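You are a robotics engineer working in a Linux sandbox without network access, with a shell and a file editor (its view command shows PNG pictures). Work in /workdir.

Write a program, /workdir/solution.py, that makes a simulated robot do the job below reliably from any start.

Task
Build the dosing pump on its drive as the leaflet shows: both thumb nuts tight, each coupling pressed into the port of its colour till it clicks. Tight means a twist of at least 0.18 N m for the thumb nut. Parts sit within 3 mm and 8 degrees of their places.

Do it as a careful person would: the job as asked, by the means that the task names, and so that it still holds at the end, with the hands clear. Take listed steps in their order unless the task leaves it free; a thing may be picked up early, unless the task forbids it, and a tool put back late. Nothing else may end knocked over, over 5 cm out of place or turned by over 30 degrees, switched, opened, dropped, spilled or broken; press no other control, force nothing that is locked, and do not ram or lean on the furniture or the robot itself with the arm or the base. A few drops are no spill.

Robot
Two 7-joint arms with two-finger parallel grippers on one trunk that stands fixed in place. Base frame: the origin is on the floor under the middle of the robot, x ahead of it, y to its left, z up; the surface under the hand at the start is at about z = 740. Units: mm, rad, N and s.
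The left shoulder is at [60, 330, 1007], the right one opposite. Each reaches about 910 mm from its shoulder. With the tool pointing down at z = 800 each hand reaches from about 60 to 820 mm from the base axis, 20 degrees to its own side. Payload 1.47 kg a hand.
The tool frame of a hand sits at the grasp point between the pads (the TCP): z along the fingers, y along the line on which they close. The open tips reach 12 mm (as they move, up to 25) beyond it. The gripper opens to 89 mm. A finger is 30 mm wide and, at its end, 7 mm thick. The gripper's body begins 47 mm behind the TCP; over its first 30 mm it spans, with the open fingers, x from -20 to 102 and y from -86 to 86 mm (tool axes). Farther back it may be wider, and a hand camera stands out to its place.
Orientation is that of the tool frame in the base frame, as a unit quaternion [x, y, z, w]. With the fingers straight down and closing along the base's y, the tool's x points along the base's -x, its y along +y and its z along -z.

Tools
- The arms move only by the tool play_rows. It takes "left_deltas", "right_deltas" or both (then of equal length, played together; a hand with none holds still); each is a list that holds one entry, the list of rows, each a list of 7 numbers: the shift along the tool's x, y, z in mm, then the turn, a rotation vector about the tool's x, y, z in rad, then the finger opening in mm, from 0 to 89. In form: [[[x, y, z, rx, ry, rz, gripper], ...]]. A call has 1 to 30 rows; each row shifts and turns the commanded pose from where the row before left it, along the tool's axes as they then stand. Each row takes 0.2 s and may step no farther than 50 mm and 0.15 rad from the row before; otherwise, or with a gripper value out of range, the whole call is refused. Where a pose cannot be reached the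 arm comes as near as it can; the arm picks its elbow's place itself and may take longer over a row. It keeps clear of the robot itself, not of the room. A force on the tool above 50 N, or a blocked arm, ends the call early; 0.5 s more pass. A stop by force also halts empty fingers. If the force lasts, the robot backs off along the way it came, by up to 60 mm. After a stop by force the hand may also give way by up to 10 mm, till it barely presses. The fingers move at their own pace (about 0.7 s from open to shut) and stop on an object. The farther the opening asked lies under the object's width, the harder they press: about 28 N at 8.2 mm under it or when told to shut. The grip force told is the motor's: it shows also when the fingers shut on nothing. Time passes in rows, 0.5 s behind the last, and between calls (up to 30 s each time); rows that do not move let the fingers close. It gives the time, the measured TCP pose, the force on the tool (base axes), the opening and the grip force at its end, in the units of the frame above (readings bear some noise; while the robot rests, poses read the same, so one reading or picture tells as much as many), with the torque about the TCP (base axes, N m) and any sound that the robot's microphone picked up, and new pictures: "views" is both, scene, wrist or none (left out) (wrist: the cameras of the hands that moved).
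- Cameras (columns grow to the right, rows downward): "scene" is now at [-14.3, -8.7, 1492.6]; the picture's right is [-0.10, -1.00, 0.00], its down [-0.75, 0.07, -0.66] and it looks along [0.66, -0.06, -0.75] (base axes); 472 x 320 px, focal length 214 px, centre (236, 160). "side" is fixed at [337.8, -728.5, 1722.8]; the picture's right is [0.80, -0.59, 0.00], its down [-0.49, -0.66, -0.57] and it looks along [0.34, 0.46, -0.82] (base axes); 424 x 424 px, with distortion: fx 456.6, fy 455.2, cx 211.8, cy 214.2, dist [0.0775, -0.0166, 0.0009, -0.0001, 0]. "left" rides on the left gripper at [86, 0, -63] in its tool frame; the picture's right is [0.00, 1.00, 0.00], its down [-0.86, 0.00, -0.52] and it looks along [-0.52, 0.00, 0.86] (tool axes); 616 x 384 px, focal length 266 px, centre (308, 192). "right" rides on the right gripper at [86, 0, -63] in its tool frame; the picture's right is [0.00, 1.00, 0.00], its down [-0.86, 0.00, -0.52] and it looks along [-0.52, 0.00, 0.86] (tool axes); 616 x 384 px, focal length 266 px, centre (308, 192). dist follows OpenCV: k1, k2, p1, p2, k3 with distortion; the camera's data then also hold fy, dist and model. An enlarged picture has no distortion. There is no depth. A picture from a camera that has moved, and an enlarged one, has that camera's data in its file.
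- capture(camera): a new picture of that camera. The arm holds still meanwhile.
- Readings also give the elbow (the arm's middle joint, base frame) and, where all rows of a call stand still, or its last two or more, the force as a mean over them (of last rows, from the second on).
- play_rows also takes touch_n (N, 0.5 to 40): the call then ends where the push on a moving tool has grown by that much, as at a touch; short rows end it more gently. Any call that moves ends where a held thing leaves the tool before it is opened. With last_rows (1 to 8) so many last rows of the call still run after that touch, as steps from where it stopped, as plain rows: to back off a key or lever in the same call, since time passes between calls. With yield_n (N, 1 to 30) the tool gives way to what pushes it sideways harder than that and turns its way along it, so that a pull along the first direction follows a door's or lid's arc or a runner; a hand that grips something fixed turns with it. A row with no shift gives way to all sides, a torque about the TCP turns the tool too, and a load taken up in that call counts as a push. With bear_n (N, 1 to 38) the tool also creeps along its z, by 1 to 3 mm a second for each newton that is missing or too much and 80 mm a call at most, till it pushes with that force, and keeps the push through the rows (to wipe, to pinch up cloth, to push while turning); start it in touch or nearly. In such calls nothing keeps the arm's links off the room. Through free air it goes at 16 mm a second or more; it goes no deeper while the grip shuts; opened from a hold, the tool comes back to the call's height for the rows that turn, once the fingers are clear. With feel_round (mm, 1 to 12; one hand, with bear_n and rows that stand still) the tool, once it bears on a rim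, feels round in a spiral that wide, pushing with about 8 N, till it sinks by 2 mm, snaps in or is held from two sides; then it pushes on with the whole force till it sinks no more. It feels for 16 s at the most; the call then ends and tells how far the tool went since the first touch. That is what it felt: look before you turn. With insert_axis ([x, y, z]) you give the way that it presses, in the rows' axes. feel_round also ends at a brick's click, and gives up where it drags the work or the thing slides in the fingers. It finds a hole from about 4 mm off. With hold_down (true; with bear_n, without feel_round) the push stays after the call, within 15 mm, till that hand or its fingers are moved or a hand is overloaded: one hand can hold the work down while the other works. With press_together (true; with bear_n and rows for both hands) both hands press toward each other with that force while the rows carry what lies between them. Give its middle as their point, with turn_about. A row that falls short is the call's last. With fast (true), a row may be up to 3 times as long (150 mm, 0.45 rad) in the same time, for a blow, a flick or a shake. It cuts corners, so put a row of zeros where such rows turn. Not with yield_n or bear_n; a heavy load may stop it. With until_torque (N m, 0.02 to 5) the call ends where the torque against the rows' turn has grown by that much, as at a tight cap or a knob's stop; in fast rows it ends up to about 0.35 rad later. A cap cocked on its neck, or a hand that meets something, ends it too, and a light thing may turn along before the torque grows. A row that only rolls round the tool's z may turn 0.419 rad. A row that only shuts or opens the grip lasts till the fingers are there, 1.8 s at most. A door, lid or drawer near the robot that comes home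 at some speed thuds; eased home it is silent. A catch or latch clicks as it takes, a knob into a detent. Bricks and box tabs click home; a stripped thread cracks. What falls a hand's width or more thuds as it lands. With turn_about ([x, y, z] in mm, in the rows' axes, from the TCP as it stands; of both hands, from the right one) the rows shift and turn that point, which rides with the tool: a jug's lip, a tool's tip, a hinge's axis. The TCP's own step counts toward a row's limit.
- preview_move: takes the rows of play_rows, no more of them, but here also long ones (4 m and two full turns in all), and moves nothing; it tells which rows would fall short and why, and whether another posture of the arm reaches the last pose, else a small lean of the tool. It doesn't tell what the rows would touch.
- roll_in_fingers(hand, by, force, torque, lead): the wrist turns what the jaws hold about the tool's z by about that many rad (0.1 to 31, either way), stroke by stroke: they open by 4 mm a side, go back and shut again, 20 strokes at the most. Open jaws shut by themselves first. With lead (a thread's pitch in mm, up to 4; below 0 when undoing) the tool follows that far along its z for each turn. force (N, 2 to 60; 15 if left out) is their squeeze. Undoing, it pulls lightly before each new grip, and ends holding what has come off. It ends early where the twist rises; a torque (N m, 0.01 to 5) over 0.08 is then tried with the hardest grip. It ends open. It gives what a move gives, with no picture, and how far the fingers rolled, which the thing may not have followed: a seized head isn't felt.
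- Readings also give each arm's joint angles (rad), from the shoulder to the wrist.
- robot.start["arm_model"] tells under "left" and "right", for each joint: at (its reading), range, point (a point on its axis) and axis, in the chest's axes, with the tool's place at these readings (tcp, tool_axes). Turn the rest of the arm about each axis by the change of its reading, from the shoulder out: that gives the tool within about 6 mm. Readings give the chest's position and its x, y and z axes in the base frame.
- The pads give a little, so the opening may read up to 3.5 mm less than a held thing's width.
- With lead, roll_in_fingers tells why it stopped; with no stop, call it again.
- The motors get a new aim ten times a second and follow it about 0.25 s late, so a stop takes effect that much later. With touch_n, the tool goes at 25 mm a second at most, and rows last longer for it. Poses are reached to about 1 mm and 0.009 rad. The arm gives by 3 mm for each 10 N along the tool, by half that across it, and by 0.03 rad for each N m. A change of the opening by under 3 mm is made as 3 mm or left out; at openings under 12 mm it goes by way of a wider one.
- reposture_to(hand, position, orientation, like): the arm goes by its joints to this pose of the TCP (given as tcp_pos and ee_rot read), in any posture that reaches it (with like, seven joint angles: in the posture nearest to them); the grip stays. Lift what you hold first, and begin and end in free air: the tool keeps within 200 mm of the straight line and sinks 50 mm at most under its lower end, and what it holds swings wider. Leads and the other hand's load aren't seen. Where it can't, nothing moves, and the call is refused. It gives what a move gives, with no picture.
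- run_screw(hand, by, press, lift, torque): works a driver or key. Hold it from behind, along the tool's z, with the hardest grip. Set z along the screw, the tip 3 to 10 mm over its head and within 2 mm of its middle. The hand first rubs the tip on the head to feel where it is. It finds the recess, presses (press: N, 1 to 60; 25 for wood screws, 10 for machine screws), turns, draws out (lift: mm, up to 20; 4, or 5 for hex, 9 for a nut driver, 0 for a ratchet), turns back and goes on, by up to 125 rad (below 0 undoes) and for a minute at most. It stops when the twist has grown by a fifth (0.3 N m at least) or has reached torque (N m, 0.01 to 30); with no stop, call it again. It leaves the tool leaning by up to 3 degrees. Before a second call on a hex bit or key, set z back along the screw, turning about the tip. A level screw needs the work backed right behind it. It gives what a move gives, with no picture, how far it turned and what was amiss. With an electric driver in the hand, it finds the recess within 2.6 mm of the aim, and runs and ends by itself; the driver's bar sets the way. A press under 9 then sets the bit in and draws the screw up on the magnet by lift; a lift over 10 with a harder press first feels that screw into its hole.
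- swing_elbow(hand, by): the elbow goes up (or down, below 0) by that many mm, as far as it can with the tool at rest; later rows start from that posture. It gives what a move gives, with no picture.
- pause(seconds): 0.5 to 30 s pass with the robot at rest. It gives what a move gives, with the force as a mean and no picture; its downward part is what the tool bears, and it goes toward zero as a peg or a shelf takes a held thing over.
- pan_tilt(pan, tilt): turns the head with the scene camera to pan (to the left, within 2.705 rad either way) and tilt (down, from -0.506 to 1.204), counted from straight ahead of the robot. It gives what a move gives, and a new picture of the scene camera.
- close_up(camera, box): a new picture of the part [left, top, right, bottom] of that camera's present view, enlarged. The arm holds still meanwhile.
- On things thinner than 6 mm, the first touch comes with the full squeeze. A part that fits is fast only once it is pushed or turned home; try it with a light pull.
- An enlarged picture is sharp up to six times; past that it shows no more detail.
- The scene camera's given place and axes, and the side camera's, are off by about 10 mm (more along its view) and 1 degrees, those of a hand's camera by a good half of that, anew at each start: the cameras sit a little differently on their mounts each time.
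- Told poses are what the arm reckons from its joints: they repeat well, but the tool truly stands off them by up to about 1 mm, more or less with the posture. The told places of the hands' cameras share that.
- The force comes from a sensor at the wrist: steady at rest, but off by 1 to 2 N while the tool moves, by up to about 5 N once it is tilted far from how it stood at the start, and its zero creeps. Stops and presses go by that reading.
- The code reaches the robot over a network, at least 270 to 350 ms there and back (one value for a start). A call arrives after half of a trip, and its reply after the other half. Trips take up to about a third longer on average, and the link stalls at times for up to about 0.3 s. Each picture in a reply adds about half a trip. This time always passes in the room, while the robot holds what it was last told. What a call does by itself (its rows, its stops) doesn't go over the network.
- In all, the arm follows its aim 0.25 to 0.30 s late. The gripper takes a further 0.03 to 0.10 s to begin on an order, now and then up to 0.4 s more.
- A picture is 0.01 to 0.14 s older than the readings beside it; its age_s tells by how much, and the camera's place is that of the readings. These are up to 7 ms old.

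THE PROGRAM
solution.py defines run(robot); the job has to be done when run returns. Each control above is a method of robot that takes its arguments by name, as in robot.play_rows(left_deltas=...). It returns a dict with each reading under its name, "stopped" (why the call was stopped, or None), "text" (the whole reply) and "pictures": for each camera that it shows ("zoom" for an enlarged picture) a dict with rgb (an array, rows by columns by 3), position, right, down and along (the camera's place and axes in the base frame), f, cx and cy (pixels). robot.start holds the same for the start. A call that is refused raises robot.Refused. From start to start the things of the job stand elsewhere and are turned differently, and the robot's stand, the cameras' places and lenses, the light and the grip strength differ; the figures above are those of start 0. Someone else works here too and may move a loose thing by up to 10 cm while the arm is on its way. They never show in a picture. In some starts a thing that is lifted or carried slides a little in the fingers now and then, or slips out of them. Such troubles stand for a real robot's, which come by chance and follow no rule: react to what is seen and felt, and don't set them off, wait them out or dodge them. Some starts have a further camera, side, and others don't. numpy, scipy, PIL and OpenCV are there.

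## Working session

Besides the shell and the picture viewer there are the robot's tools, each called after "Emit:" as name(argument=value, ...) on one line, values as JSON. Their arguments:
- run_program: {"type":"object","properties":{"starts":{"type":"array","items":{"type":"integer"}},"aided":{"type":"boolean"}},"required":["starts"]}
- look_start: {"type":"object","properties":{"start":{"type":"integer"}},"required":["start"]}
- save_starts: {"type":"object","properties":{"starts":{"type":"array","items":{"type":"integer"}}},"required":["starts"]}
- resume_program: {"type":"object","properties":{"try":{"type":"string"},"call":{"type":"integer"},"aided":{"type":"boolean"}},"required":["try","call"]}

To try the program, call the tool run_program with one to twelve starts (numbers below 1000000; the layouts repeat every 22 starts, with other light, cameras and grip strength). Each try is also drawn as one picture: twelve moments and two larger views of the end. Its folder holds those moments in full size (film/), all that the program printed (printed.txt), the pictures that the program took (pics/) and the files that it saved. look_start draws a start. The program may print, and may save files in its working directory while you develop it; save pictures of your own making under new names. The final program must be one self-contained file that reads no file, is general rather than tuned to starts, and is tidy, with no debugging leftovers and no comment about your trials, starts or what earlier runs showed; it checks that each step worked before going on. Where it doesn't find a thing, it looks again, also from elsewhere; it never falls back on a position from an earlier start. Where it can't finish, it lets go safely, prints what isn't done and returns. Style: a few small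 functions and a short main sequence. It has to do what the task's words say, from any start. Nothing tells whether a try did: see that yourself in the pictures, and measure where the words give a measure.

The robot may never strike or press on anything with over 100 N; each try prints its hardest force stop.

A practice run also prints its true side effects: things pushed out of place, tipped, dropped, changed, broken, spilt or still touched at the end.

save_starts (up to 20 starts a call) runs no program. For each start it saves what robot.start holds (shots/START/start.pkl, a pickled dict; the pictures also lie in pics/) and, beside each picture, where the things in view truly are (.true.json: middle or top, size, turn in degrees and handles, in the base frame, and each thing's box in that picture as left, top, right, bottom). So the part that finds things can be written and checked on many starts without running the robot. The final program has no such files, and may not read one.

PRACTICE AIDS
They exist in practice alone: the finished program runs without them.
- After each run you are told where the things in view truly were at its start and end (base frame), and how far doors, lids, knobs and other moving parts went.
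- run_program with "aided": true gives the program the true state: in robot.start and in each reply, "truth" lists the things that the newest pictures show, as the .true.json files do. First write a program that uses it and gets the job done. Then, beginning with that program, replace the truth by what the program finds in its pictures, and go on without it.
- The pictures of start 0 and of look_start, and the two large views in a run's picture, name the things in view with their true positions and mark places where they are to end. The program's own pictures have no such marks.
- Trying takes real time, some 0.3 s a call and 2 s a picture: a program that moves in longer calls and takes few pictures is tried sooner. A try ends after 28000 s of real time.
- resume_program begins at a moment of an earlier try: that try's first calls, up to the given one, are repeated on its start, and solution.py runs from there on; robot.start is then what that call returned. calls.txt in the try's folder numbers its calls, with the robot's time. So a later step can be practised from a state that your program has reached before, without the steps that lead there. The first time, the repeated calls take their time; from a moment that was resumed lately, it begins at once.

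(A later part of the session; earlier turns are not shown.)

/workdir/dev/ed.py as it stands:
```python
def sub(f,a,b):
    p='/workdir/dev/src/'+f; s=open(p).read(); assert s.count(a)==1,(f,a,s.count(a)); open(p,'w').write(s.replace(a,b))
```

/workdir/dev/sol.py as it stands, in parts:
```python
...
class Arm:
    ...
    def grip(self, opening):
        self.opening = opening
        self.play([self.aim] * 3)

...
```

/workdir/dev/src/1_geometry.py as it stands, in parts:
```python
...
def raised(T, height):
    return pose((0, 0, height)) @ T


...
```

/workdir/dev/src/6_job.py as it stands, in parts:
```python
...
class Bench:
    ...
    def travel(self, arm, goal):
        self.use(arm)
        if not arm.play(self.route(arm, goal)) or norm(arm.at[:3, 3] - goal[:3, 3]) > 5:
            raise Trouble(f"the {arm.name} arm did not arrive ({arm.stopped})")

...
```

```bash
cd /workdir; cat dev/src/6_job.py; cat /tmp/x.py
```

```text
# ---------------------------------------------------------------- the bench

LOOKOUTS = {"left": [(560, 240), (790, 260), (770, 0), (540, 0)],
            "right": [(560, -470), (790, -490), (770, -240), (540, -240)]}


def levelled(motion, about):
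    """A small motion without its tilt; the given point goes where it went."""
    return yawed(turn_of(motion)[2], apply(motion, about)) @ pose(-about)


class Bench:
    """The two arms and what is known of the things in front of them."""

    def __init__(self, robot):
        self.arms = [Arm(robot, name) for name in LOOKOUTS]
        self.things, self.busy = [], set(self.arms)

    def first(self, kind):
        return next(thing for thing in self.things if thing.kind == kind)

    def loose(self, kind):
        return [thing for thing in self.things if thing.kind == kind and not thing.on]

    def others(self, thing):
        return [other for other in self.things if other is not thing]

    def missing(self, kind):
        return KINDS[kind][0] - sum(thing.kind == kind for thing in self.things)

    def group(self, kind):
        """The thing of this kind and all that is built on it."""
        return [self.first(kind)] + [part for thing in self.things if thing.on == kind
                                     for part in ([thing] if thing.round else self.group(thing.kind))]

    def route(self, arm, goal):
        """A low way to the goal that keeps the hand and its load over everything."""
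        top = relief(self.others(arm.load), TABLE + 25, [12])
        points = hand_points(arm.opening)
        if arm.load:
            points = np.vstack([points, apply(arm.held, arm.load.shape.points[::5])])
        routes = []
        for back, lean in product((0, 70, 140), (1, 0)):
            via = [tool_pose(T[:3, 3] - (back, 0, 0), lean * lean_of(T), sum(arm.twist(T))) for T in (arm.aim, goal)]
            stops = [arm.aim, *via, goal]
            path = np.array([T for a, b in zip(stops, stops[1:]) for T in arm.line(a, b, 20)])
            need = maximum_filter1d(np.maximum(overlaps(path, points, top)[0] + 10, 0), 3)
            path[:, 2, 3] += np.minimum(np.maximum.accumulate(need), np.maximum.accumulate(need[::-1])[::-1])
            strain = np.minimum(arm.strain(path), 30)
            routes.append((-need.max() / 20 - len(path) / 10 - strain.max() - (strain == 30).sum(), path))
        stops = [arm.aim, *best(routes)[1], goal]
        return [T for a, b in zip(stops, stops[1:]) for T in arm.line(a, b, 45)]

    def park(self, arms):
        for arm in [arm for arm in arms if arm in self.busy]:
            rest = tool_pose((540, 540 * arm.side, TABLE + 190), (0, 0, 0), 0)
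            if arm.at[2, 3] < rest[2, 3]:
                arm.play(self.route(arm, rest))
            arm.swing(rest)
            self.busy.remove(arm)

    def use(self, arm):
        self.park([other for other in self.arms if other is not arm])
        self.busy.add(arm)

    def travel(self, arm, goal):
        self.use(arm)
        if not arm.play(self.route(arm, goal)) or norm(arm.at[:3, 3] - goal[:3, 3]) > 5:
            raise Trouble(f"the {arm.name} arm did not arrive ({arm.stopped})")

    def look_down(self, arm, x, y):
        self.use(arm)
        arm.swing(pose((x, y, TABLE + 380)) @ yawed(-np.pi / 2) @ DOWN @ inv(arm.mount))
        if not arm.calibrated:
            arm.calibrate()
        elif arm.opening != OPEN:
            arm.grip(OPEN)
        return arm.look()

    def hover_over(self, point, opening, rise, ignoring=None):
        """Bring the handier arm's fingertips, upright, to so much above a point; that arm."""
        tools = np.array([tool_pose(point + (0, 0, tip_depth(opening)), (0, 0, 0), a * DEG) for a in range(0, 360, 15)])
        maps = relief(self.others(ignoring), TABLE, MARGINS)
        _, arm, tool = best((0.5 * (arm in self.busy) - cost, arm, tool) for arm in self.arms
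                            for cost, tool in zip(pose_costs(arm, tools, opening, maps, rise), tools))
        arm.opening = opening
        self.travel(arm, raised(tool, rise))
        return arm

    def identify(self, views):
        """Place all that is not built in yet by what the views show."""
        self.things = [thing for thing in self.things if thing.on]
        for kind in filter(self.missing, KINDS):
            if kind == "drive":
                self.things += [replace(drive, on="table") for drive in find(kind, views, [])[:1]]
            elif self.missing("drive"):
                return
            elif kind == "leaflet":
                self.things.append(replace(find_leaflet(views, self.first("drive")), on="table"))
            else:
                self.things += find(kind, views, self.things)[:self.missing(kind)]

    def survey(self, *wanted):
        """Look over the table, and again from other places while a wanted thing is missing."""
        for shift in ((0, 0), (-90, 110), (-40, -110)):
            views = [self.look_down(arm, *np.add(place, shift)) for arm in self.arms for place in LOOKOUTS[arm.name]]
            self.identify(views)
            for kind in filter(self.missing, wanted) if self.things else ():
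                self.things += find(kind, views, self.things, on_things=True)[:self.missing(kind)]
            for v in views: NOTE('survey', v, self.things)  #dev
            if not any(map(self.missing, wanted)):
                break
        self.park(self.arms)


# ---------------------------------------------------------------- fetching a part

def clearings(bench, thing, rest):
    """Poses in which a thing can be laid that way on the bare table in front of the drive."""
    top, = relief(bench.others(thing), TABLE, [int(norm(np.ptp(thing.shape.box, axis=0)) / 2) + 25])
    middle = bench.first("drive").pose[1, 3] / 2
    spots = [np.array([x, middle + y, TABLE]) for x in (480, 440, 400) for y in (0, -70, 70, -140, 140, -210, 210)]
    spots = [spot for spot in spots if top[cells(spot)] <= TABLE][:3]
    rest = pose(-apply(rest, thing.shape.middle) * (1, 1, 0)) @ rest
    return [yawed(a * DEG, spot) @ rest for spot in spots for a in range(0, 360, 30)]


def relays(bench, thing, goals, maps):
    """Plans to lay a thing somewhere else, or another way up, from where it is easier to build in."""
    usual, *unusual = resting(thing.kind)
    stops = clearings(bench, thing, usual)
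    if not stops:
        return []
    onward = np.array([plan.cost + 3 for plan in plans(bench.arms, Thing(thing.kind, stops[0]), stops, goals, 0, maps)])
    if thing.pose[2, 2] < -0.5:
        stops, onward = clearings(bench, thing, unusual[0]), 30
    found = plans(bench.arms, thing, [thing.pose], stops, onward, maps)
    for drop in (3, 6) if thing.pose[2, 2] < usual[2, 2] - 0.5 else ():
        found += plans(bench.arms, thing, [thing.pose], raised(np.array(stops), drop), onward + drop, maps)
    return found


def plan_for(bench, thing, seat):
    """How to carry a thing to its seat, or else to a place from where that is easier; and whether it is direct."""
    maps, goals = relief(bench.others(thing), TABLE, MARGINS), seat.goals(bench, seat.stop)
    direct, = plans(bench.arms, thing, [thing.pose], goals, 0, maps)
    plan = cheapest([direct, *(relays(bench, thing, goals, maps) if direct.cost > 8 else ())])
    return plan, plan is direct


def measure_load(bench, arm, views):
    """Fit the held part between the pads, where it can shift along them and tilt about the line they close on."""
    load, others = arm.load, bench.others(arm.load)
    frame = arm.at @ pose((0, 0, 12), (0, np.arctan2(arm.held[0, 2], arm.held[2, 2]), 0))
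    spread = (2, 0.7, 2, 0.02, 0.06, 1e-3 if load.round else 0.06)

    def refit(start, reaches=FINE):
        motion, found = fit([(view, load.moved(start)) for view in views], frame, spread, reaches, others)
        return found - norm(apply(motion @ start, load.middle) - load.middle) / 150, motion @ start

    slides = product(range(-10, 11, 2), range(-10, 11, 2), range(-20, 21, 4))
    slid = best_motion([(view, load) for view in views],
                       [frame @ pose((x, 0, z), (0, a * DEG, 0)) @ inv(frame) for x, z, a in slides], 1.5, others)
    rough = [refit(start, (3, 2, 1.5, 1))[1] for start in (np.eye(4), slid)]
    sight = unit(load.middle - views[0].eye)
    tries = [refit(start) for start in [np.eye(4), *(pose(sight * d) @ T for T in rough for d in (-4, 0, 4))]]
    found, motion = best(tries)
    arm.hold(load, motion @ load.pose)
    LOG('  load', found, (inv(frame) @ motion @ frame)[:3, 3], turn_of(inv(frame) @ motion @ frame) / DEG, np.array([t[0] for t in tries]))  #dev
    return found


def approach(bench, thing, plan):
    """Look at a thing from just above; False where it lies otherwise than planned for."""
    arm = plan.arm
    arm.opening = plan.opening
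    bench.travel(arm, raised(plan.start @ plan.grip, 45))
    view, others = arm.look(), bench.others(thing)
    on_things = thing.middle[2] > TABLE + 16
    score, seen = rate(thing, [view], [unexplained(view, others, thing.kind if on_things else None)], others)
    LOG('  seen', score, seen.middle, seen.middle - thing.middle)  #dev
    NOTE('hover', view, [seen] + others)  #dev
    found = [seen] if score > SURE else find(thing.kind, [view], others, on_things)
    if not found:
        raise Trouble(f"the {thing.kind} is not where it was")
    seen = min(found, key=lambda other: norm(other.middle - thing.middle))
    plan.start, thing.pose = seen.pose @ inv(thing.pose) @ plan.start, seen.pose
    return score > SURE


def take(bench, thing, plan):
    arm, tool = plan.arm, plan.start @ plan.grip
    arm.failed.append(tool)
    if not arm.move(tool, 4, touch_n=3):
        raise Trouble(f"the hand met something on its way down to the {thing.kind}")
    arm.grip(max(plan.width - 9, 0))
    LOG('  grip', arm.width, plan.width, arm.force)  #dev
    if not -4 < arm.width - plan.width < 2:
        raise Trouble(f"the {thing.kind} is not in the fingers")
    arm.failed.pop()
    off_centre = (inv(arm.at) @ tool)[1, 3]
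    arm.hold(thing, pose(-off_centre * arm.at[:3, 1]) @ plan.start)
    arm.origin = thing.pose
    arm.move(raised(arm.aim, 35), 10)
    view = arm.look(apply(thing.pose, thing.shape.box), 25)
    measure_load(bench, arm, [view])
    NOTE('lifted', view, bench.things)  #dev


def lower(arm, depth, force):
    """Go down under guard; how much of the way is left."""
    goal = raised(arm.aim, -depth)
    arm.move(goal, 1.5, touch_n=force)
    LOG('  lower', depth, 'left', arm.at[2, 3] - goal[2, 3], arm.force, bool(arm.stopped))  #dev
    return arm.at[2, 3] - goal[2, 3]


def let_go(arm):
    arm.load, arm.aim = None, arm.at
    arm.grip(min(arm.width + RELEASE_GAP + 1, OPEN))
    arm.move(raised(arm.aim, 30), 4, touch_n=4)
    LOG('  away', arm.force, arm.stopped)  #dev


def lay_down(bench, arm, goal):
    bench.travel(arm, raised(goal, 12) @ inv(arm.held))
    lower(arm, 15, 2)
    arm.load.pose = raised(goal, min(0, TABLE - apply(goal, arm.load.shape.points)[:, 2].min()))
    let_go(arm)


def fetch(bench, seat):
    """Get a part for the seat into a hand, in a grip that suits the seat; the plan that was followed."""
    for _ in range(8):
        options = [(thing, *plan_for(bench, thing, seat)) for thing in bench.loose(seat.kind)]
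        if not any(plan.arm for _, plan, _ in options):
            raise Trouble(f"found no {seat.kind} that a hand can take")
        thing, plan, direct = min(options, key=lambda option: option[1].cost)
        LOG(seat.kind, thing.middle, plan.arm.name, 'cost', plan.cost, 'width', plan.width, 'lean', norm(lean_of(thing.pose @ plan.grip)) / DEG, 'direct' if direct else 'relay')  #dev
        if approach(bench, thing, plan):
            take(bench, thing, plan)
            if direct:
                return plan
            lay_down(bench, plan.arm, plan.goal)
    raise Trouble(f"got no good grip on the {seat.kind}")


# ---------------------------------------------------------------- building a part in

@dataclass
class Seat:
    """Where a part goes on another thing.

    Above that place it begins to slide on at the height entry, comes to rest at stop until it is
    fastened, and counts as on below limit.
    """
    kind: str
    base: str
    at: tuple
    entry: float
    stop: float = 0
    limit: float = 3
    fasten: object = None
    part: Thing = None

    def goals(self, bench, height=0):
        alike = KINDS[self.kind][2] if self.kind not in PORTS else 0
        return [raised(bench.first(self.base).pose, height) @ yawed(a * DEG, self.at)
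                for a in range(0, 360, alike or 15)]

    def height(self, bench, part):
        return part.pose[2, 3] - self.goals(bench)[0][2, 3]


def measure_seat(bench, seat, views):
    """Fit all that is built so far, then the part that carries the seat, which has some play."""
    place = seat.goals(bench)[0][:3, 3]
    stages = [("drive", place, (2, 2, 0.3, 0.01, 0.01, 0.02), (3, 2, 1.5, *FINE))]
    if seat.base in ("rotor", "cassette"):
        play = 1 if seat.base == "cassette" else 0.3
        stages += [(seat.base, bench.first(seat.base).middle, (play, play, 0.1, 1e-3, 1e-3, 0.1), (2, 1.5, *FINE))]
    for kind, about, spread, reaches in stages:
        group = bench.group(kind)
        motion, found = fit([(view, thing) for view in views for thing in group], pose(about), spread, reaches, bench.things)
        LOG('  seat', kind, found, apply(motion, about) - about, turn_of(motion) / DEG)  #dev
        for thing in group:
            thing.pose = levelled(motion, about) @ thing.pose
        for view in views:
            view.pose = levelled(motion, about) @ inv(motion) @ view.pose
            view.eye = view.pose[:3, 3]
    for v in views: NOTE('seat', v, bench.things)  #dev


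def align(bench, arm, seat, turn):
    """Bring the held part just over its seat, by pictures that show both."""
    load = arm.load

    def over(gap):
        return seat.goals(bench, seat.entry + gap)[turn] @ inv(arm.held)

    bench.travel(arm, over(8))
    for _ in range(3):
        both = [apply(raised(load.pose, -h), load.shape.box) for h in (0, seat.entry + 8)]
        views = [arm.look(np.vstack(both), 30), arm.look()]
        if measure_load(bench, arm, views) < 0.2:
            raise Trouble(f"cannot make out how the {seat.kind} sits in the fingers")
        measure_seat(bench, seat, views)
        change = inv(arm.at) @ over(8)
        LOG('  change', change[:3, 3], turn_of(change) / DEG)  #dev
        if norm(change[:3, 3]) < 4 and norm(turn_of(change)) < 4 * DEG:
            break
        arm.move(over(8), 5, touch_n=3)
    arm.move(over(2.5), 3, touch_n=3)
    LOG('  miss', over(2.5)[:3, 3] - arm.at[:3, 3], bool(arm.stopped))  #dev


def slide_on(bench, arm, seat):
    """Lower the held part, feeling round for the way in where it bears on a rim; whether it went on."""
    def rest():
        return seat.height(bench, arm.load) - seat.stop

    lower(arm, rest() + 3, 4)
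    LOG('  seated', seat.height(bench, arm.load), np.array(arm.joints))  #dev
    if rest() > 2.5:
        arm.play([arm.aim] * 3, bear_n=14 if seat.kind in PORTS else 10, feel_round=4, insert_axis=(-arm.at[2, :3]).tolist())
        LOG('  feel', seat.height(bench, arm.load), arm.force, [l for l in arm.text.split('\n') if not l.startswith(('left_', 'right_', 'chest', 'head'))])  #dev
    if rest() > 2.5:
        lower(arm, rest() + 3, 4)
    return seat.height(bench, arm.load) < seat.limit


def inspect(bench, arm, seat):
    """Look whether a part is on the seat; how high it stands there, or infinity if none shows."""
    bench.things, seat.part = bench.others(seat.part), None
    built, part = list(bench.things), Thing(seat.kind, seat.goals(bench)[0])
    views = [arm.look(np.vstack([apply(raised(part.pose, h), part.shape.box) for h in (0, seat.entry)]), 50), arm.look()]
    bench.things.append(part)
    measure_seat(bench, seat, views)
    bench.things, tries = built, []
    for start in (Thing(seat.kind, seat.goals(bench, h)[0]) for h in np.arange(0, seat.entry + 3, 3)):
        spread = (0.5, 0.5, 2, 0.02, 0.02, 1e-3 if part.round else 0.03)
        motion, found = fit([(view, start) for view in views], start.pose, spread, (1.5, *FINE), built)
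        tries.append((found, start.moved(motion)))
    found, part = best(tries)
    height, colours = seat.height(bench, part), shows(views[1], part, built)
    LOG('  inspect', 'edges', found, 'colours', colours, 'height', height)  #dev
    for v in views: NOTE('after', v, built + [part])  #dev
    if found + colours < 0.85:
        return np.inf
    if height < seat.limit:
        kept = height if seat.fasten and height > 2.5 else 0
        part = seat.part = Thing(seat.kind, seat.goals(bench, kept)[0], seat.base)
    bench.things.append(part)
    return height


def place(bench, seat):
    plan = fetch(bench, seat)
    arm, part = plan.arm, plan.arm.load
    turn = np.argmin([norm(turn_of(inv(goal) @ plan.goal)) for goal in seat.goals(bench)])
    for _ in range(3):
        align(bench, arm, seat, turn)
        if slide_on(bench, arm, seat):
            break
        arm.move(raised(arm.at, seat.entry + 8 - seat.height(bench, part)), 3)
    else:
        arm.failed.append(arm.origin @ plan.grip)
        raise Trouble(f"the {seat.kind} does not go on")
    let_go(arm)
    bench.things.remove(part)
    if inspect(bench, arm, seat) >= seat.limit:
        raise Trouble(f"the {seat.kind} does not sit in its place")


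def tighten(bench, seat):
    """Run the nut down its stud till the twist is well over what counts as tight."""
    arm = bench.hover_over(apply(seat.part.pose, (0, 0, 5.5)), 36, 25, seat.part)
    if lower(arm, 25, 3) > 2:
        raise Trouble("the fingers do not get round the nut")
    for _ in range(5):
        arm.note(arm.robot.roll_in_fingers(hand=arm.name, by=31, lead=1, torque=0.26))
        LOG('  roll', arm.at[:3, 3], arm.force, [l for l in arm.text.split('\n') if not l.startswith(('left_', 'right_', 'chest', 'head'))])  #dev
        if arm.stopped:
            break
    tight = "torque asked for" in (arm.stopped or "")
    arm.opening = max(arm.width, 36)
    arm.move(raised(arm.at, 30), 4, touch_n=4)
    if inspect(bench, arm, seat) > 2.5 or not tight:
        raise Trouble("the nut is not tight")


def press(bench, seat):
    """Press the coupling home with the shut fingertips, harder and harder till it clicks."""
    arm = bench.hover_over(apply(seat.part.pose, (0, 0, 33)), 0, 15, seat.part)
    lower(arm, 20, 3)
    for force in (18, 28, 38):
        arm.play([arm.aim] * 12, bear_n=force)
        clicked, top = "click" in arm.text, arm.at[2, 3] - tip_depth(0) - seat.goals(bench, 33)[0][2, 3]
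        LOG('  press', top, arm.at[:3, 3], arm.force, [l for l in arm.text.split('\n') if not l.startswith(('left_', 'right_', 'chest', 'head'))])  #dev
        if clicked:
            break
    arm.move(raised(arm.at, 30), 5)
    if inspect(bench, arm, seat) > 2.5 or not (clicked or abs(top) < 2):
        raise Trouble(f"the {seat.kind} has not clicked home")


# ---------------------------------------------------------------- the job

def free_hands(bench):
    """Put back what a hand still holds, and lift the hands off the work."""
    for arm in [arm for arm in bench.arms if arm in bench.busy]:
        NOTE('trouble', arm.look(), bench.things)  #dev
        if arm.load:
            try:
                lay_down(bench, arm, arm.origin)
            except Trouble:
                lower(arm, arm.at[2, 3] - TABLE, 2) if arm.load else None
        let_go(arm)
        arm.move(raised(arm.aim, 50), 10)


def recover(bench, seat):
    """Free the hands and find out anew where things are."""
    free_hands(bench)
    top = apply(seat.goals(bench)[0], SHAPES[seat.kind].middle) + (0, 0, seat.entry + 25)
    if inspect(bench, bench.hover_over(top, OPEN, 20), seat) == np.inf:
        bench.survey(seat.kind)


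def build(bench, seat):
    """Do one step of the leaflet, with a fresh look and a new try after each trouble."""
    for attempt in range(TRIES):
        try:
            if attempt:
                recover(bench, seat)
            if not seat.part:
                place(bench, seat)
            if seat.fasten:
                seat.fasten(bench, seat)
            return
        except (Trouble, bench.arms[0].robot.Refused) as trouble:
            LOG('TROUBLE', trouble)  #dev
            print(f"{seat.kind}, try {attempt + 1}: {trouble}")
    raise Trouble(f"gave up on the {seat.kind}")


def get_ready(bench):
    bench.survey(*KINDS)
    if bench.missing("drive"):
        raise Trouble("cannot find the drive")
    drive = bench.first("drive")
    arm = bench.hover_over(apply(drive.pose, (0, 0, DECK + 50)), OPEN, 20)
    view = arm.look()
    measure_seat(bench, Seat("shaft", "drive", (0, 0, DECK), 0), [view])
    view = arm.look(apply(drive.pose, (0, 0, DECK) + SHAPES["shaft"].box), 20)
    bench.things.append(find_shaft(view, drive))
    NOTE('shaft', view, bench.things)  #dev


TRIES = 8


def leaflet():
    return [Seat("rotor", "shaft", (0, 0, 0), 18),
            *(Seat("roller", "rotor", (*pin, 4), 22) for pin in PINS),
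            Seat("plate", "rotor", (0, 0, 21), 5),
            Seat("housing", "drive", (0, 0, DECK), 47.5),
            Seat("cassette", "drive", (0, 0, DECK), 27),
            Seat("cover", "drive", (0, 0, DECK + 27), 20.5),
            *(Seat("nut", "drive", (*stud, DECK + 32), 15.5, 6, 9, tighten) for stud in STUDS),
            *(Seat(kind, "cassette", (*port, 24), 14, 4, 10.5, press) for kind, port in PORTS.items())]


def run(robot):
    bench, steps = Bench(robot), leaflet()
    del steps[:SKIP]  #dev
    try:
        get_ready(bench)
        while steps:
            build(bench, steps[0])
            MARK(bench, 13 - len(steps))  #dev
            steps.pop(0)
    except (Trouble, robot.Refused) as trouble:
        print(f"Stopped: {trouble}. Not done: {', '.join(seat.kind for seat in steps)}.")
        free_hands(bench)
    bench.park(bench.arms)

def run(robot):
    bench = Bench(robot)
    for a in bench.arms: a.note(robot.start); a.aim = a.at
    bench.busy = {bench.arms[0]}; bench.arms[0].opening = 23
    seat = leaflet()[11]
    top = np.array([549., -80, 857.5])
    arm = bench.hover_over(top, 0, 15)
    def say(tag): LOG(tag, arm.at[:3, 3], arm.width, arm.force, [l for l in arm.text.split('\n') if not l.startswith(('left_', 'right_', 'chest', 'head', 'left j', 'right j'))])
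    lower(arm, 20, 3)
    for force in (10, 16, 22, 28, 33, 38):
        arm.play([arm.aim] * 12, bear_n=force, yield_n=1); say('yield')
        if 'snap' in arm.text: break
    arm.move(raised(arm.at, 20), 5)
    if 'snap' not in arm.text:
        lower(arm, 25, 3); zero = arm.force.copy()
        for k in range(14):
            side = (arm.force - zero) * (1, 1, 0)
            arm.play([pose(side * 0.3 + (0, 0, -3)) @ arm.aim] * 3); say('manual')
            if 'snap' in arm.text or arm.force[2] > 42: break
        arm.move(raised(arm.at, 40), 5)
```

```bash
cd /workdir; cat dev/src/3_arm.py; cat dev/build.sh; cat dev/resume.py; cat dev/tail.py dev/src/tail.py 2>/dev/null
```

```text
# ---------------------------------------------------------------- the arms

DOWN = pose(turn=(0, np.pi, 0)) @ yawed(np.pi)
OPEN = 89


def lean_of(tool):
    """The turn that takes a tool from straight down to the way it points."""
    return unit(np.cross((0, 0, -1), tool[:3, 2])) * np.arccos(np.clip(-tool[2, 2], -1, 1))


def tool_pose(xyz, lean, heading):
    return pose(xyz, lean) @ yawed(heading) @ DOWN


class Arm:
    def __init__(self, robot, name):
        self.robot, self.name, self.side = robot, name, 1 if name == "left" else -1
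        start = robot.start
        self.shoulder = np.add(start["chest position"], start["arm_model"][name]["point"][0])
        self.opening, self.aim, self.calibrated = OPEN, np.eye(4), False
        self.load = self.held = self.origin = None
        self.failed = []
        self.note(start)
        self.lens = start["pictures"][name]
        self.told_mount = self.mount = inv(self.at) @ camera_pose(self.lens)

    def note(self, reply):
        """Take in a reply. Rows add up on the commanded pose, so that is tracked beside the read one."""
        reading = {key.removeprefix(self.name + "_"): value for key, value in reply.items()}
        self.at = pose(reading["tcp_pos"], Rotation.from_quat(reading["ee_rot"]).as_rotvec())
        self.width, self.force = reading["width"], np.array(reading["contact_force"])
        self.joints = reading["joint angles"]
        self.stopped, self.text = reply["stopped"], reply["text"]
        lag = inv(self.aim) @ self.at
        astray = self.stopped or norm(lag[:3, 3]) > 2 or norm(turn_of(lag)) > 0.02
        self.aim = self.at if astray else self.aim @ pose(lag[:3, 3] / 5, turn_of(lag) / 5)
        if self.load and self.width < self.opening + 3:
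            lost, self.load = self.load, None
            lost.pose = raised(lost.pose, TABLE - lost.pose[2, 3])
            raise Trouble(f"the {lost.kind} slipped out of the fingers")
        if self.load:
            self.load.pose = self.at @ self.held

    def hold(self, thing, where):
        """From now on the thing, which is there at present, rides with the tool."""
        self.load, self.held, thing.pose = thing, inv(self.at) @ where, where

    def rows(self, poses):
        steps = [inv(a) @ b for a, b in zip([self.aim, *poses], poses)]
        rows = [[*map(float, [*step[:3, 3], *turn_of(step), self.opening])] for step in steps]
        return {self.name + "_deltas": [rows]}

    def play(self, poses, **options):
        """Go through the poses; False where the robot ended that early."""
        for i in range(0, len(poses), 30):
            rows, self.aim = self.rows(poses[i:i + 30]), poses[i:i + 30][-1]
            self.note(self.robot.play_rows(**rows, **options))
            if self.stopped:
                return False
        return True

    def posture(self, tools):
        """For each tool pose, the joint angles with the elbow on top, and how far the wrist is from the shoulder."""
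        y, z = tools[:, :3, 1], tools[:, :3, 2]
        forearm = flange = tools[:, :3, 3] - 247 * z - self.shoulder
        for _ in range(5):
            hinge = unit(np.cross(forearm, z))
            wrist = flange + 76 * np.cross(hinge, z)
            stretch, out = norm(wrist, axis=1), np.arctan2(wrist[:, 1], wrist[:, 0])
            upper, lower = (np.arccos(np.clip((a * a + stretch ** 2 - b * b) / (2 * a * stretch), -1, 1)) + bend
                            for a, b, bend in ((297.6, 351.2, 0.178), (351.2, 297.6, 0.223)))
            rise = np.arcsin(wrist[:, 2] / stretch)
            forearm = np.c_[np.cos(rise - lower)[:, None] * np.c_[np.cos(out), np.sin(out)], np.sin(rise - lower)]
        roll = angle_about(forearm, np.c_[-np.sin(out), np.cos(out), 0 * out], hinge)
        joints = np.c_[out, np.pi / 2 - rise - upper, 0 * out, upper + lower, roll,
                       angle_about(hinge, forearm, z), angle_about(z, hinge, -y)]
        return joints * (-self.side) ** np.arange(1, 8), stretch

    def strain(self, tools):
        """How near each tool pose takes the arm to the end of its reach, to a joint's end or to a singularity."""
        joints, stretch = self.posture(tools)
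        _, shoulder, _, _, roll, bend, spin = joints.T
        spin = np.maximum(abs(spin), abs(self.twist(tools)[0]))
        near = np.maximum([(stretch - 600) / 28, (0.25 - shoulder) / 0.15, (0.55 - bend) / 0.15], 0)
        beyond = (stretch > 647) | (abs(roll) > 2.3) | (spin > 2.7)
        return (near ** 2).sum(0) + (roll / 1.75) ** 4 + (spin / 1.9) ** 4 + np.where(beyond, np.inf, 0)

    def twist(self, tool):
        """The tool's heading, counted from straight out of the shoulder, and that direction."""
        wrist = tool[..., :3, 3] - 247 * tool[..., :3, 2] - self.shoulder
        outward = np.arctan2(wrist[..., 1], wrist[..., 0])
        heading = np.arctan2(tool[..., 1, 0] + tool[..., 0, 1], tool[..., 0, 0] - tool[..., 1, 1])
        return (heading - outward + np.pi) % (2 * np.pi) - np.pi, outward

    def line(self, start, goal, step):
        a, b = (np.r_[T[:3, 3], lean_of(T), sum(self.twist(T))] for T in (start, goal))
        turn = norm(b[3:6] - a[3:6]) + abs(b[6] - a[6])
        n = int(max(norm(b[:3] - a[:3]) / step, turn / min(0.14, step / 100))) + 1
        return [tool_pose(p[:3], p[3:6], p[6]) for p in np.linspace(a, b, n + 1)[1:]]

    def move(self, goal, step=30, **options):
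        return self.play(self.line(self.aim, goal, step), **options)

    def swing(self, goal):
        """Go through free air to the goal, in the posture that has the elbow on top."""
        like = self.posture(goal[None])[0][0].tolist()
        try:
            self.note(self.robot.reposture_to(hand=self.name, position=goal[:3, 3].tolist(), like=like,
                                              orientation=Rotation.from_matrix(goal[:3, :3]).as_quat().tolist()))
        except self.robot.Refused:
            LOG('refused swing')  #dev
            self.move(goal)

    def grip(self, opening):
        self.opening = opening
        self.play([self.aim] * 3)

    def look(self, points=None, margin=8):
        """A view from the hand's camera, enlarged round the points if any are given."""
        if points is None:
            picture = self.robot.capture(camera=self.name)["pictures"][self.name]
        else:
            view, size = View(self.lens, self.at @ self.mount, self.at, OPEN), np.array(self.lens["rgb"].shape[1::-1])
            pixels = np.clip(view.pixels(points), 0, size)
            half = size / 2 * np.clip(((np.ptp(pixels, axis=0) + 2 * margin) / size).max(), 1 / 6, 1)
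            middle = np.clip((pixels.min(0) + pixels.max(0)) / 2, half, size - half)
            box = np.r_[middle - half, middle + half].round(1).tolist()
            picture = self.robot.close_up(camera=self.name, box=box)["pictures"]["zoom"]
        tool = camera_pose(picture) @ inv(self.told_mount)
        return View(picture, tool @ self.mount, tool, self.width - (2 if self.load else 0))

    def calibrate(self):
        """Learn how the camera really sits on the hand from where it sees the fingers."""
        sights = []
        for opening in (18, 50, OPEN):
            self.grip(opening)
            tips = [(x, y * (opening / 2 + 14), tip_depth(opening) - z)
                    for x, y, z in product((-16, 16), (-1, 1), (0, 30))]
            view = self.look(apply(self.at, tips), 30)
            view.pose, view.eye, view.fingers = self.mount, self.mount[:3, 3], []
            sights += [(view, finger) for finger in fingers(np.eye(4), self.width, ["finger"])]
        shifts = product(range(-14, 15, 2), range(-14, 15, 2), range(-24, 25, 3))
        guess = best_motion(sights, [pose(self.mount[:3, :3] @ shift) for shift in shifts], 2)
        motion, found = fit([(view, finger.moved(guess)) for view, finger in sights], np.eye(4),
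                            (5, 5, 5, 0.02, 0.02, 0.02), (3, 2, 1.5, 1, 1, 0.7, 0.5, 0.4, 0.3, 0.3, 0.3))
        LOG('calibrated', self.name, found)  #dev
        if found > 0.25:
            self.mount, self.calibrated = inv(motion @ guess) @ self.mount, True
#!/bin/bash
# build.sh [extra files...] : dev build;  build.sh final : tidy build
cd /workdir/dev
if [ "$1" = final ]; then cat src/[0-9]*.py | grep -v '#dev$' > ../solution.py
else cat src/[0-9]*.py "$@" tail.py > ../solution.py; fi
(cat src/[0-9]*.py; printf '\ndef LOG(*a): print(*["%%.2f" %% x if isinstance(x, (float, np.floating)) else x for x in a])\ndef NOTE(*a): pass\ndef MARK(*a): pass\n') > sol.py
python3 -m py_compile ../solution.py && wc -l ../solution.py
"""resume.py run step -> builds solution.py that goes on after that step; prints try and call"""
import sys,base64,subprocess
from show import *
L,N,M=notes(sys.argv[1]); m=next(m for m in M if m['step']==int(sys.argv[2]))
for a in m['arms']:
    a['lens']={k:v for k,v in a.get('lens',L[0][2]['pictures'].get(a['name'])).items() if k!='rgb'} if 'lens' not in a else {k:v for k,v in a['lens'].items() if k!='rgb'}
open('/tmp/res.py','w').write('\nRESUME = %r\n'%base64.b64encode(pickle.dumps(m)))
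subprocess.run(['/workdir/dev/build.sh','/tmp/res.py',*sys.argv[3:]]); print(rundir(sys.argv[1]),m['call'])


# ---------------------------------------------------------------- dev recorder
import pickle as _pickle, time as _time, traceback as _tb
np.set_printoptions(precision=2, suppress=True, linewidth=170)
class _Rec:
    def __init__(s, robot):
        s._r, s.Refused, s.start, s.log, s.notes, s.marks = robot, robot.Refused, robot.start, [], [], []
        s.log.append(('start', {}, s.pack(robot.start)))
    @staticmethod
    def pack(r):
        r = dict(r)
        if 'pictures' in r:
            r['pictures'] = {k: {**p, 'rgb': cv2.imencode('.png', p['rgb'])[1]} for k, p in r['pictures'].items()}
        return r
    def __getattr__(s, name):
        def call(**kw):
            try:
                r = getattr(s._r, name)(**kw)
            except s.Refused as e:
                s.log.append((name, kw, str(e))); raise
            s.log.append((name, kw, s.pack(r)))
            for p in r.get('pictures', {}).values(): _IDS[id(p['rgb'])] = len(s.log) - 1
            s.last = r
            return r
        return call
_run, _IDS, _LINES = run, {}, []
REC = None
def LOG(*a):
    _LINES.append(' '.join(['[%d]' % (len(REC.log) - 1)] + ['%.2f' % x if isinstance(x, (float, np.floating)) else str(x) for x in a]))
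def NOTE(tag, view, things):
    REC.notes.append(dict(tag=tag, call=_IDS.get(id(view.rgb)), pose=view.pose, tool=view.tool, fingers=[(f.kind, f.pose) for f in view.fingers], things=[(t.kind, t.pose.copy(), t.on) for t in things]))
def MARK(bench, step):
    REC.marks.append(dict(call=len(REC.log) - 1, step=step, things=[(t.kind, t.pose.copy(), t.on) for t in bench.things], arms=[{k: v for k, v in vars(a).items() if k not in ('robot', 'load', 'lens')} | {'lens': {k: v for k, v in a.lens.items() if k != 'rgb'}} for a in bench.arms], busy=[a.name for a in bench.busy]))
def run(robot):
    global REC
    REC = _Rec(robot); t = _time.process_time()
    try:
        _run(REC)
    except Exception:
        LOG(_tb.format_exc()); print(_tb.format_exc()[-300:])
    finally:
        _pickle.dump(REC.log, open('log.pkl', 'wb'))
        _pickle.dump((REC.notes, REC.marks), open('notes.pkl', 'wb'))
        open('dev.txt', 'w').write('\n'.join(_LINES) + '\n')
        print('calls', len(REC.log), 'cpu %.0f' % (_time.process_time() - t))
SKIP = 0
if 'RESUME' in globals():
    import base64 as _b
    _M = _pickle.loads(_b.b64decode(RESUME)); SKIP = _M['step'] + 1
    def _init(s, robot):
        s.arms = []
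        for d in _M['arms']:
            a = Arm.__new__(Arm); vars(a).update(d); a.robot = robot; a.load = None; a.failed = []; a.calibrated = True
            a.lens = {**d['lens'], 'rgb': np.zeros((384, 616, 3), np.uint8)}; s.arms.append(a)
        s.things = [Thing(*t) for t in _M['things']]; s.busy = {a for a in s.arms if a.name in _M['busy']}
    Bench.__init__ = _init
    def get_ready(bench): pass
```

```bash
cd /workdir/dev; cat ed.py; python3 - <<'E'
from ed import sub
sub('src/6_job.py', """        arm.opening = opening
        self.travel(arm, raised(tool, rise))""", """        arm.grip(opening)
        self.travel(arm, raised(tool, rise))""")
E
python3 resume.py 18_1 8 /tmp/x.py; cat src/1_geometry.py
```

```text
def sub(f,a,b):
    p='/workdir/dev/src/'+f; s=open(p).read(); assert s.count(a)==1,(f,a,s.count(a)); open(p,'w').write(s.replace(a,b))
1388 ../solution.py
018_start1 212
"""Builds the dosing pump on its drive.

Every part has a solid model. The hand cameras find the parts by their colours and measure them by
fitting the models' edges. A part is gripped in a way that fits both where it lies and where it goes,
is measured again in the fingers together with its seat, and is lowered under a force guard.
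Lengths are in mm, angles in rad, and poses are 4 x 4 matrices in the base frame.
"""
from dataclasses import dataclass, replace
from functools import cached_property
from itertools import product

import cv2
import numpy as np
from numpy.linalg import inv, norm
from scipy.ndimage import binary_erosion, maximum_filter1d
from scipy.spatial.transform import Rotation

DEG = np.pi / 180
TABLE = 740
NONE, WOOD, DARK, GREY, BLUE, RED, ORANGE, CREAM = range(8)


class Trouble(Exception):
    """A step did not work."""


# ---------------------------------------------------------------- geometry

def pose(xyz=(0, 0, 0), turn=(0, 0, 0)):
    T = np.eye(4)
    T[:3, :3], T[:3, 3] = Rotation.from_rotvec(turn).as_matrix(), xyz
    return T


def yawed(angle, xyz=(0, 0, 0)):
    return pose(xyz, (0, 0, angle))


def raised(T, height):
    return pose((0, 0, height)) @ T


def apply(T, points):
    return np.asarray(points) @ T[:3, :3].T + T[:3, 3]


def turn_of(T):
    return Rotation.from_matrix(T[:3, :3]).as_rotvec()


def unit(v):
    return v / (norm(v, axis=-1, keepdims=True) + 1e-12)


def angle_about(axis, a, b):
    return np.arctan2((np.cross(a, b) * axis).sum(-1), (a * b).sum(-1))


def arc(r, start=0, end=360, at=(0, 0), n=None):
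    n = n or int(abs(end - start) / 7.5)
    a = np.linspace(start, end, n + 1)[:n + (end - start < 360)] * DEG
    return np.c_[np.cos(a), np.sin(a)] * r + at


def rect(x0, x1, y0, y1, r=0):
    corners = [(x1 - r, y1 - r), (x0 + r, y1 - r), (x0 + r, y0 + r), (x1 - r, y0 + r)]
    return np.vstack([arc(r, 90 * i, 90 * i + 90, c, 6) if r else c for i, c in enumerate(corners)])


def loft(*levels):
    """A solid through outlines at rising heights; falling heights make a hole."""
    return np.array([np.c_[xy, np.full(len(xy), z)] for xy, z in levels], float)


def prism(xy, z0, z1):
    return loft((xy, z0), (xy, z1))


def lathe(*profile, at=(0, 0)):
    return loft(*((arc(r, at=at), z) for r, z in profile))


def tube(path, r, z):
    across = unit(np.gradient(path, axis=0))[:, ::-1] * (-1, 1)
    return np.array([np.c_[p + arc(r)[:, :1] * a, z + arc(r)[:, 1]] for p, a in zip(path, across)])


class Shape:
    """Coloured solids, kept as edge samples, as voxels and as points on their skin."""

    def __init__(self, *coloured, cell=0.5):
        self.cell = cell
        solids = [(colour, solid) for colour, *group in coloured for solid in group]
        columns = zip(*(self.mesh_edges(solid) for _, solid in solids))
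        start, end, left, right = (np.vstack(column) for column in columns)
        length = norm(end - start, axis=1)
        count = np.maximum(1, np.round(length / 1.2)).astype(int)
        k = np.repeat(np.arange(len(start)), count)
        share = np.concatenate([(np.arange(n) + 0.5) / n for n in count])
        self.points = start[k] + share[:, None] * (end - start)[k]
        self.tangents, self.lengths = unit(end - start)[k], (length / count)[k]
        self.normals = left[k], right[k]
        self.crease = (left[k] * right[k]).sum(1) < 0.9
        self.box = np.array(list(product(*zip(start.min(0), start.max(0)))))
        self.middle, self.origin = self.box.mean(0), start.min(0) - 2 * cell
        voxels = np.zeros(((start.max(0) - self.origin)[::-1] / cell + 4).astype(int), np.uint8)
        for colour, solid in solids:
            for z, outline in self.slices((solid - self.origin) / self.cell):
                cv2.fillPoly(voxels[z], [np.round(outline * 16).astype(np.int32)], colour, shift=4)
        self.core = binary_erosion(voxels)
        coarse = voxels[::2, ::2, ::2]
        skin = np.nonzero((coarse > 0) & ~binary_erosion(coarse))
        self.skin, self.colours = np.c_[skin[::-1]] * 2 * self.cell + self.origin, coarse[skin]

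    @staticmethod
    def mesh_edges(rings):
        """Both ends of each edge and the normals of the faces beside it."""
        after = np.roll(rings, -1, 1)
        walls = unit(np.cross(after[1:] - rings[:-1], rings[1:] - after[:-1]))
        caps = unit(np.cross(rings, after).sum(1, keepdims=True)) * np.ones_like(rings)
        faces = np.concatenate([-caps[:1], walls, caps[-1:]])
        pairs = (rings, rings[:-1]), (after, rings[1:]), (faces[:-1], walls), (faces[1:], np.roll(walls, 1, 1))
        return [np.concatenate(pair).reshape(-1, 3) for pair in pairs]

    @staticmethod
    def slices(rings):
        if np.ptp(rings[0, :, 2]) > 1e-6:
            for j in range(rings.shape[1]):
                facing = rings[::-1, rings.shape[1] // 2 - j, :2]
                yield round(rings[0, j, 2]), np.vstack([rings[:, j, :2], facing])
            return
        for a, b in zip(rings[:-1], rings[1:]):
            low, high = sorted((a[0, 2], b[0, 2]))
            for z in range(int(np.ceil(low - 1e-6)), int(high + 1e-6) + 1) if high > low else ():
                yield z, (a + (b - a) * (z - a[0, 2]) / (b[0, 2] - a[0, 2]))[:, :2]

    def holds(self, points):
        i = np.clip(np.round((points - self.origin) / self.cell), 0, np.array(self.core.shape[::-1]) - 1)
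        return self.core[tuple(np.moveaxis(i.astype(int), -1, 0)[::-1])]

    def edges_from(self, eye):
        a, b = ((n * (eye - self.points)).sum(1) > 0 for n in self.normals)
        return np.flatnonzero(np.where(self.crease, a | b, a != b))


# ---------------------------------------------------------------- the parts
# A part's origin lies at its bottom, on the axis of the shaft or pin; x points to the housing's arc.

DECK = 55
STUDS = [(0, 58), (0, -58)]
PINS = arc(23, 45, 405, n=4)
PORTS = {"inlet coupling": (-59, 30), "outlet coupling": (-59, -30)}
FLANGE = np.vstack([arc(4, 180, 270, (-38.8, -65.7), 6), arc(4, 270, 360, (9.9, -65.7), 6),
                    arc(53.3, -74.8, 74.8, n=30), arc(4, 0, 90, (9.9, 65.7), 6), arc(4, 90, 180, (-38.8, 65.7), 6)])


def square(half, r=0):
    return rect(-half, half, -half, half, r)


def holes(r, height, places):
    return (NONE, *(lathe((r, height), (r, 0), at=p) for p in places))


def coupling(colour):
    body = lathe((7.7, 0), (8.3, 0.6), (8.3, 17.3), (7.7, 17.9), (3.5, 17.9), (3.5, 22),
                 (4.5, 22), (3.15, 27), (4.5, 27), (3.15, 32.9))
    return Shape((GREY, lathe((2.9, -13.9), (3.9, -12.9), (3.9, 0))), (colour, body))


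SHAPES = {
    "drive": Shape(
        (DARK, prism(rect(-12, 12, -100, 100), 0, 4)),
        (GREY, prism(rect(-85.5, 63.5, -77.7, 77.7), 0, DECK - 0.2),
         *(lathe((2.8, DECK), (2.8, DECK + 46.5), (2, DECK + 47.3), at=p) for p in STUDS)),
        (DARK, *(prism(rib, DECK, DECK + 4.4) for rib in (
            rect(-78, -75, -19.7, 19.7), rect(-72.5, -48.9, 51.5, 55), rect(-72.5, -48.9, -55, -51.5))))),
    "shaft": Shape((GREY, loft((square(3.55), 0), (square(3.55), 16.7), (square(2.65), 17.9)))),
    "rotor": Shape(
        (DARK, lathe((32, 0), (32, 3.4)), prism(square(7.3, 2), 3.4, 20.2),
         *(lathe((2.45, 3.4), (2.45, 24.8), (1.3, 26), at=p) for p in PINS)),
        (NONE, prism(square(4.45), 20.2, 0))),
    "roller": Shape(
        (ORANGE, lathe((8.5, 0), (8.9, 0.4), (8.9, 15.6), (8.5, 16))),
        (NONE, lathe((4.1, 16), (2.75, 14.8), (2.75, 1.2), (4.1, 0)))),
    "plate": Shape(
        (GREY, prism(square(23.4, 7.1), 0, 3.6), lathe((7.9, 3.6), (7.9, 17.7), (6, 20))), holes(3.1, 3.6, PINS)),
    "housing": Shape(
        (BLUE, prism(np.vstack([FLANGE, (-42.8, 42.5), arc(42.5, 90, -90, n=36), (-42.8, -42.5)]), 0, 27)),
        holes(3.4, 27, STUDS)),
    "cassette": Shape(
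        (CREAM, tube(np.vstack([(-45, -37.3), arc(37.3, -90, 90), (-45, 37.3)]), 4, 11.8)),
        (DARK, prism(rect(-72.8, -45, -50, 50, 3), 0, 23.4)),
        *((c, lathe((12.5, 23), (12.5, 24), at=p)) for c, p in zip((BLUE, RED), PORTS.values())),
        holes(3.95, 24, PORTS.values())),
    "cover": Shape(
        (GREY, prism(FLANGE, 0, 5.1)), (DARK, lathe((14.6, 5.1), (14.6, 20))),
        holes(3.4, 5.1, STUDS), holes(8.9, 20, [(0, 0)])),
    "nut": Shape((DARK, lathe((7.3, 0), (7.3, 6), (12.65, 6), (12.3, 17))), holes(3.15, 17, [(0, 0)])),
    "inlet coupling": coupling(BLUE),
    "outlet coupling": coupling(RED),
    "holder": Shape((GREY, prism(rect(-20, 20, -50, 50, 3), 0, 22)), holes(4.8, 22, [(0, 28), (0, -28)])),
    "leaflet": Shape((GREY, loft((rect(0, 130, -180, 180), 0), (rect(126, 130, -180, 180), 265))), cell=2),
    "finger": Shape((DARK, prism(rect(-14.55, 14.55, -38, -1.05, 2.8), 0, 2),
                     prism(rect(-15.6, 15.6, -39, 0.3, 3.6), 2, 6.95),
                     prism(rect(-7.3, 7.3, -44, -7.65, 5.3), 6.95, 13.95))),
    "knuckle": Shape((DARK, loft((rect(-18, 18, -75, -40), 0), (rect(-18, 18, -75, -33), 8),
                                 (rect(-18, 18, -75, -33), 18), (rect(-18, 18, -75, -55), 42)))),
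}


@dataclass(eq=False)
class Thing:
    kind: str
    pose: np.ndarray
    on: str = None

    @property
    def shape(self):
        return SHAPES[self.kind]

    @property
    def middle(self):
        return apply(self.pose, self.shape.middle)

    @property
    def round(self):
        return self.kind in ("roller", "nut", *PORTS)

    @property
    def lying(self):
        return abs(self.pose[2, 2]) < 0.5

    def moved(self, by):
        return replace(self, pose=by @ self.pose)


def tip_depth(opening):
    """How far the fingertips reach beyond the TCP."""
    return np.sqrt(55 ** 2 - (opening / 2 - 9) ** 2) - 29.6


def fingers(tool, opening, pieces=("finger", "knuckle")):
    upright = pose((0, opening / 2, tip_depth(opening)), (np.pi / 2, 0, 0)) @ pose(turn=(0, np.pi, 0))
    return [Thing(piece, tool @ yawed(a) @ upright) for piece in pieces for a in (0, np.pi)]Traceback (most recent call last):
  File "<stdin>", line 2, in <module>
  File "/workdir/dev/ed.py", line 2, in sub
    p='/workdir/dev/src/'+f; s=open(p).read(); assert s.count(a)==1,(f,a,s.count(a)); open(p,'w').write(s.replace(a,b))
                               ~~~~^^^
FileNotFoundError: [Errno 2] No such file or directory: '/workdir/dev/src/src/6_job.py'
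```

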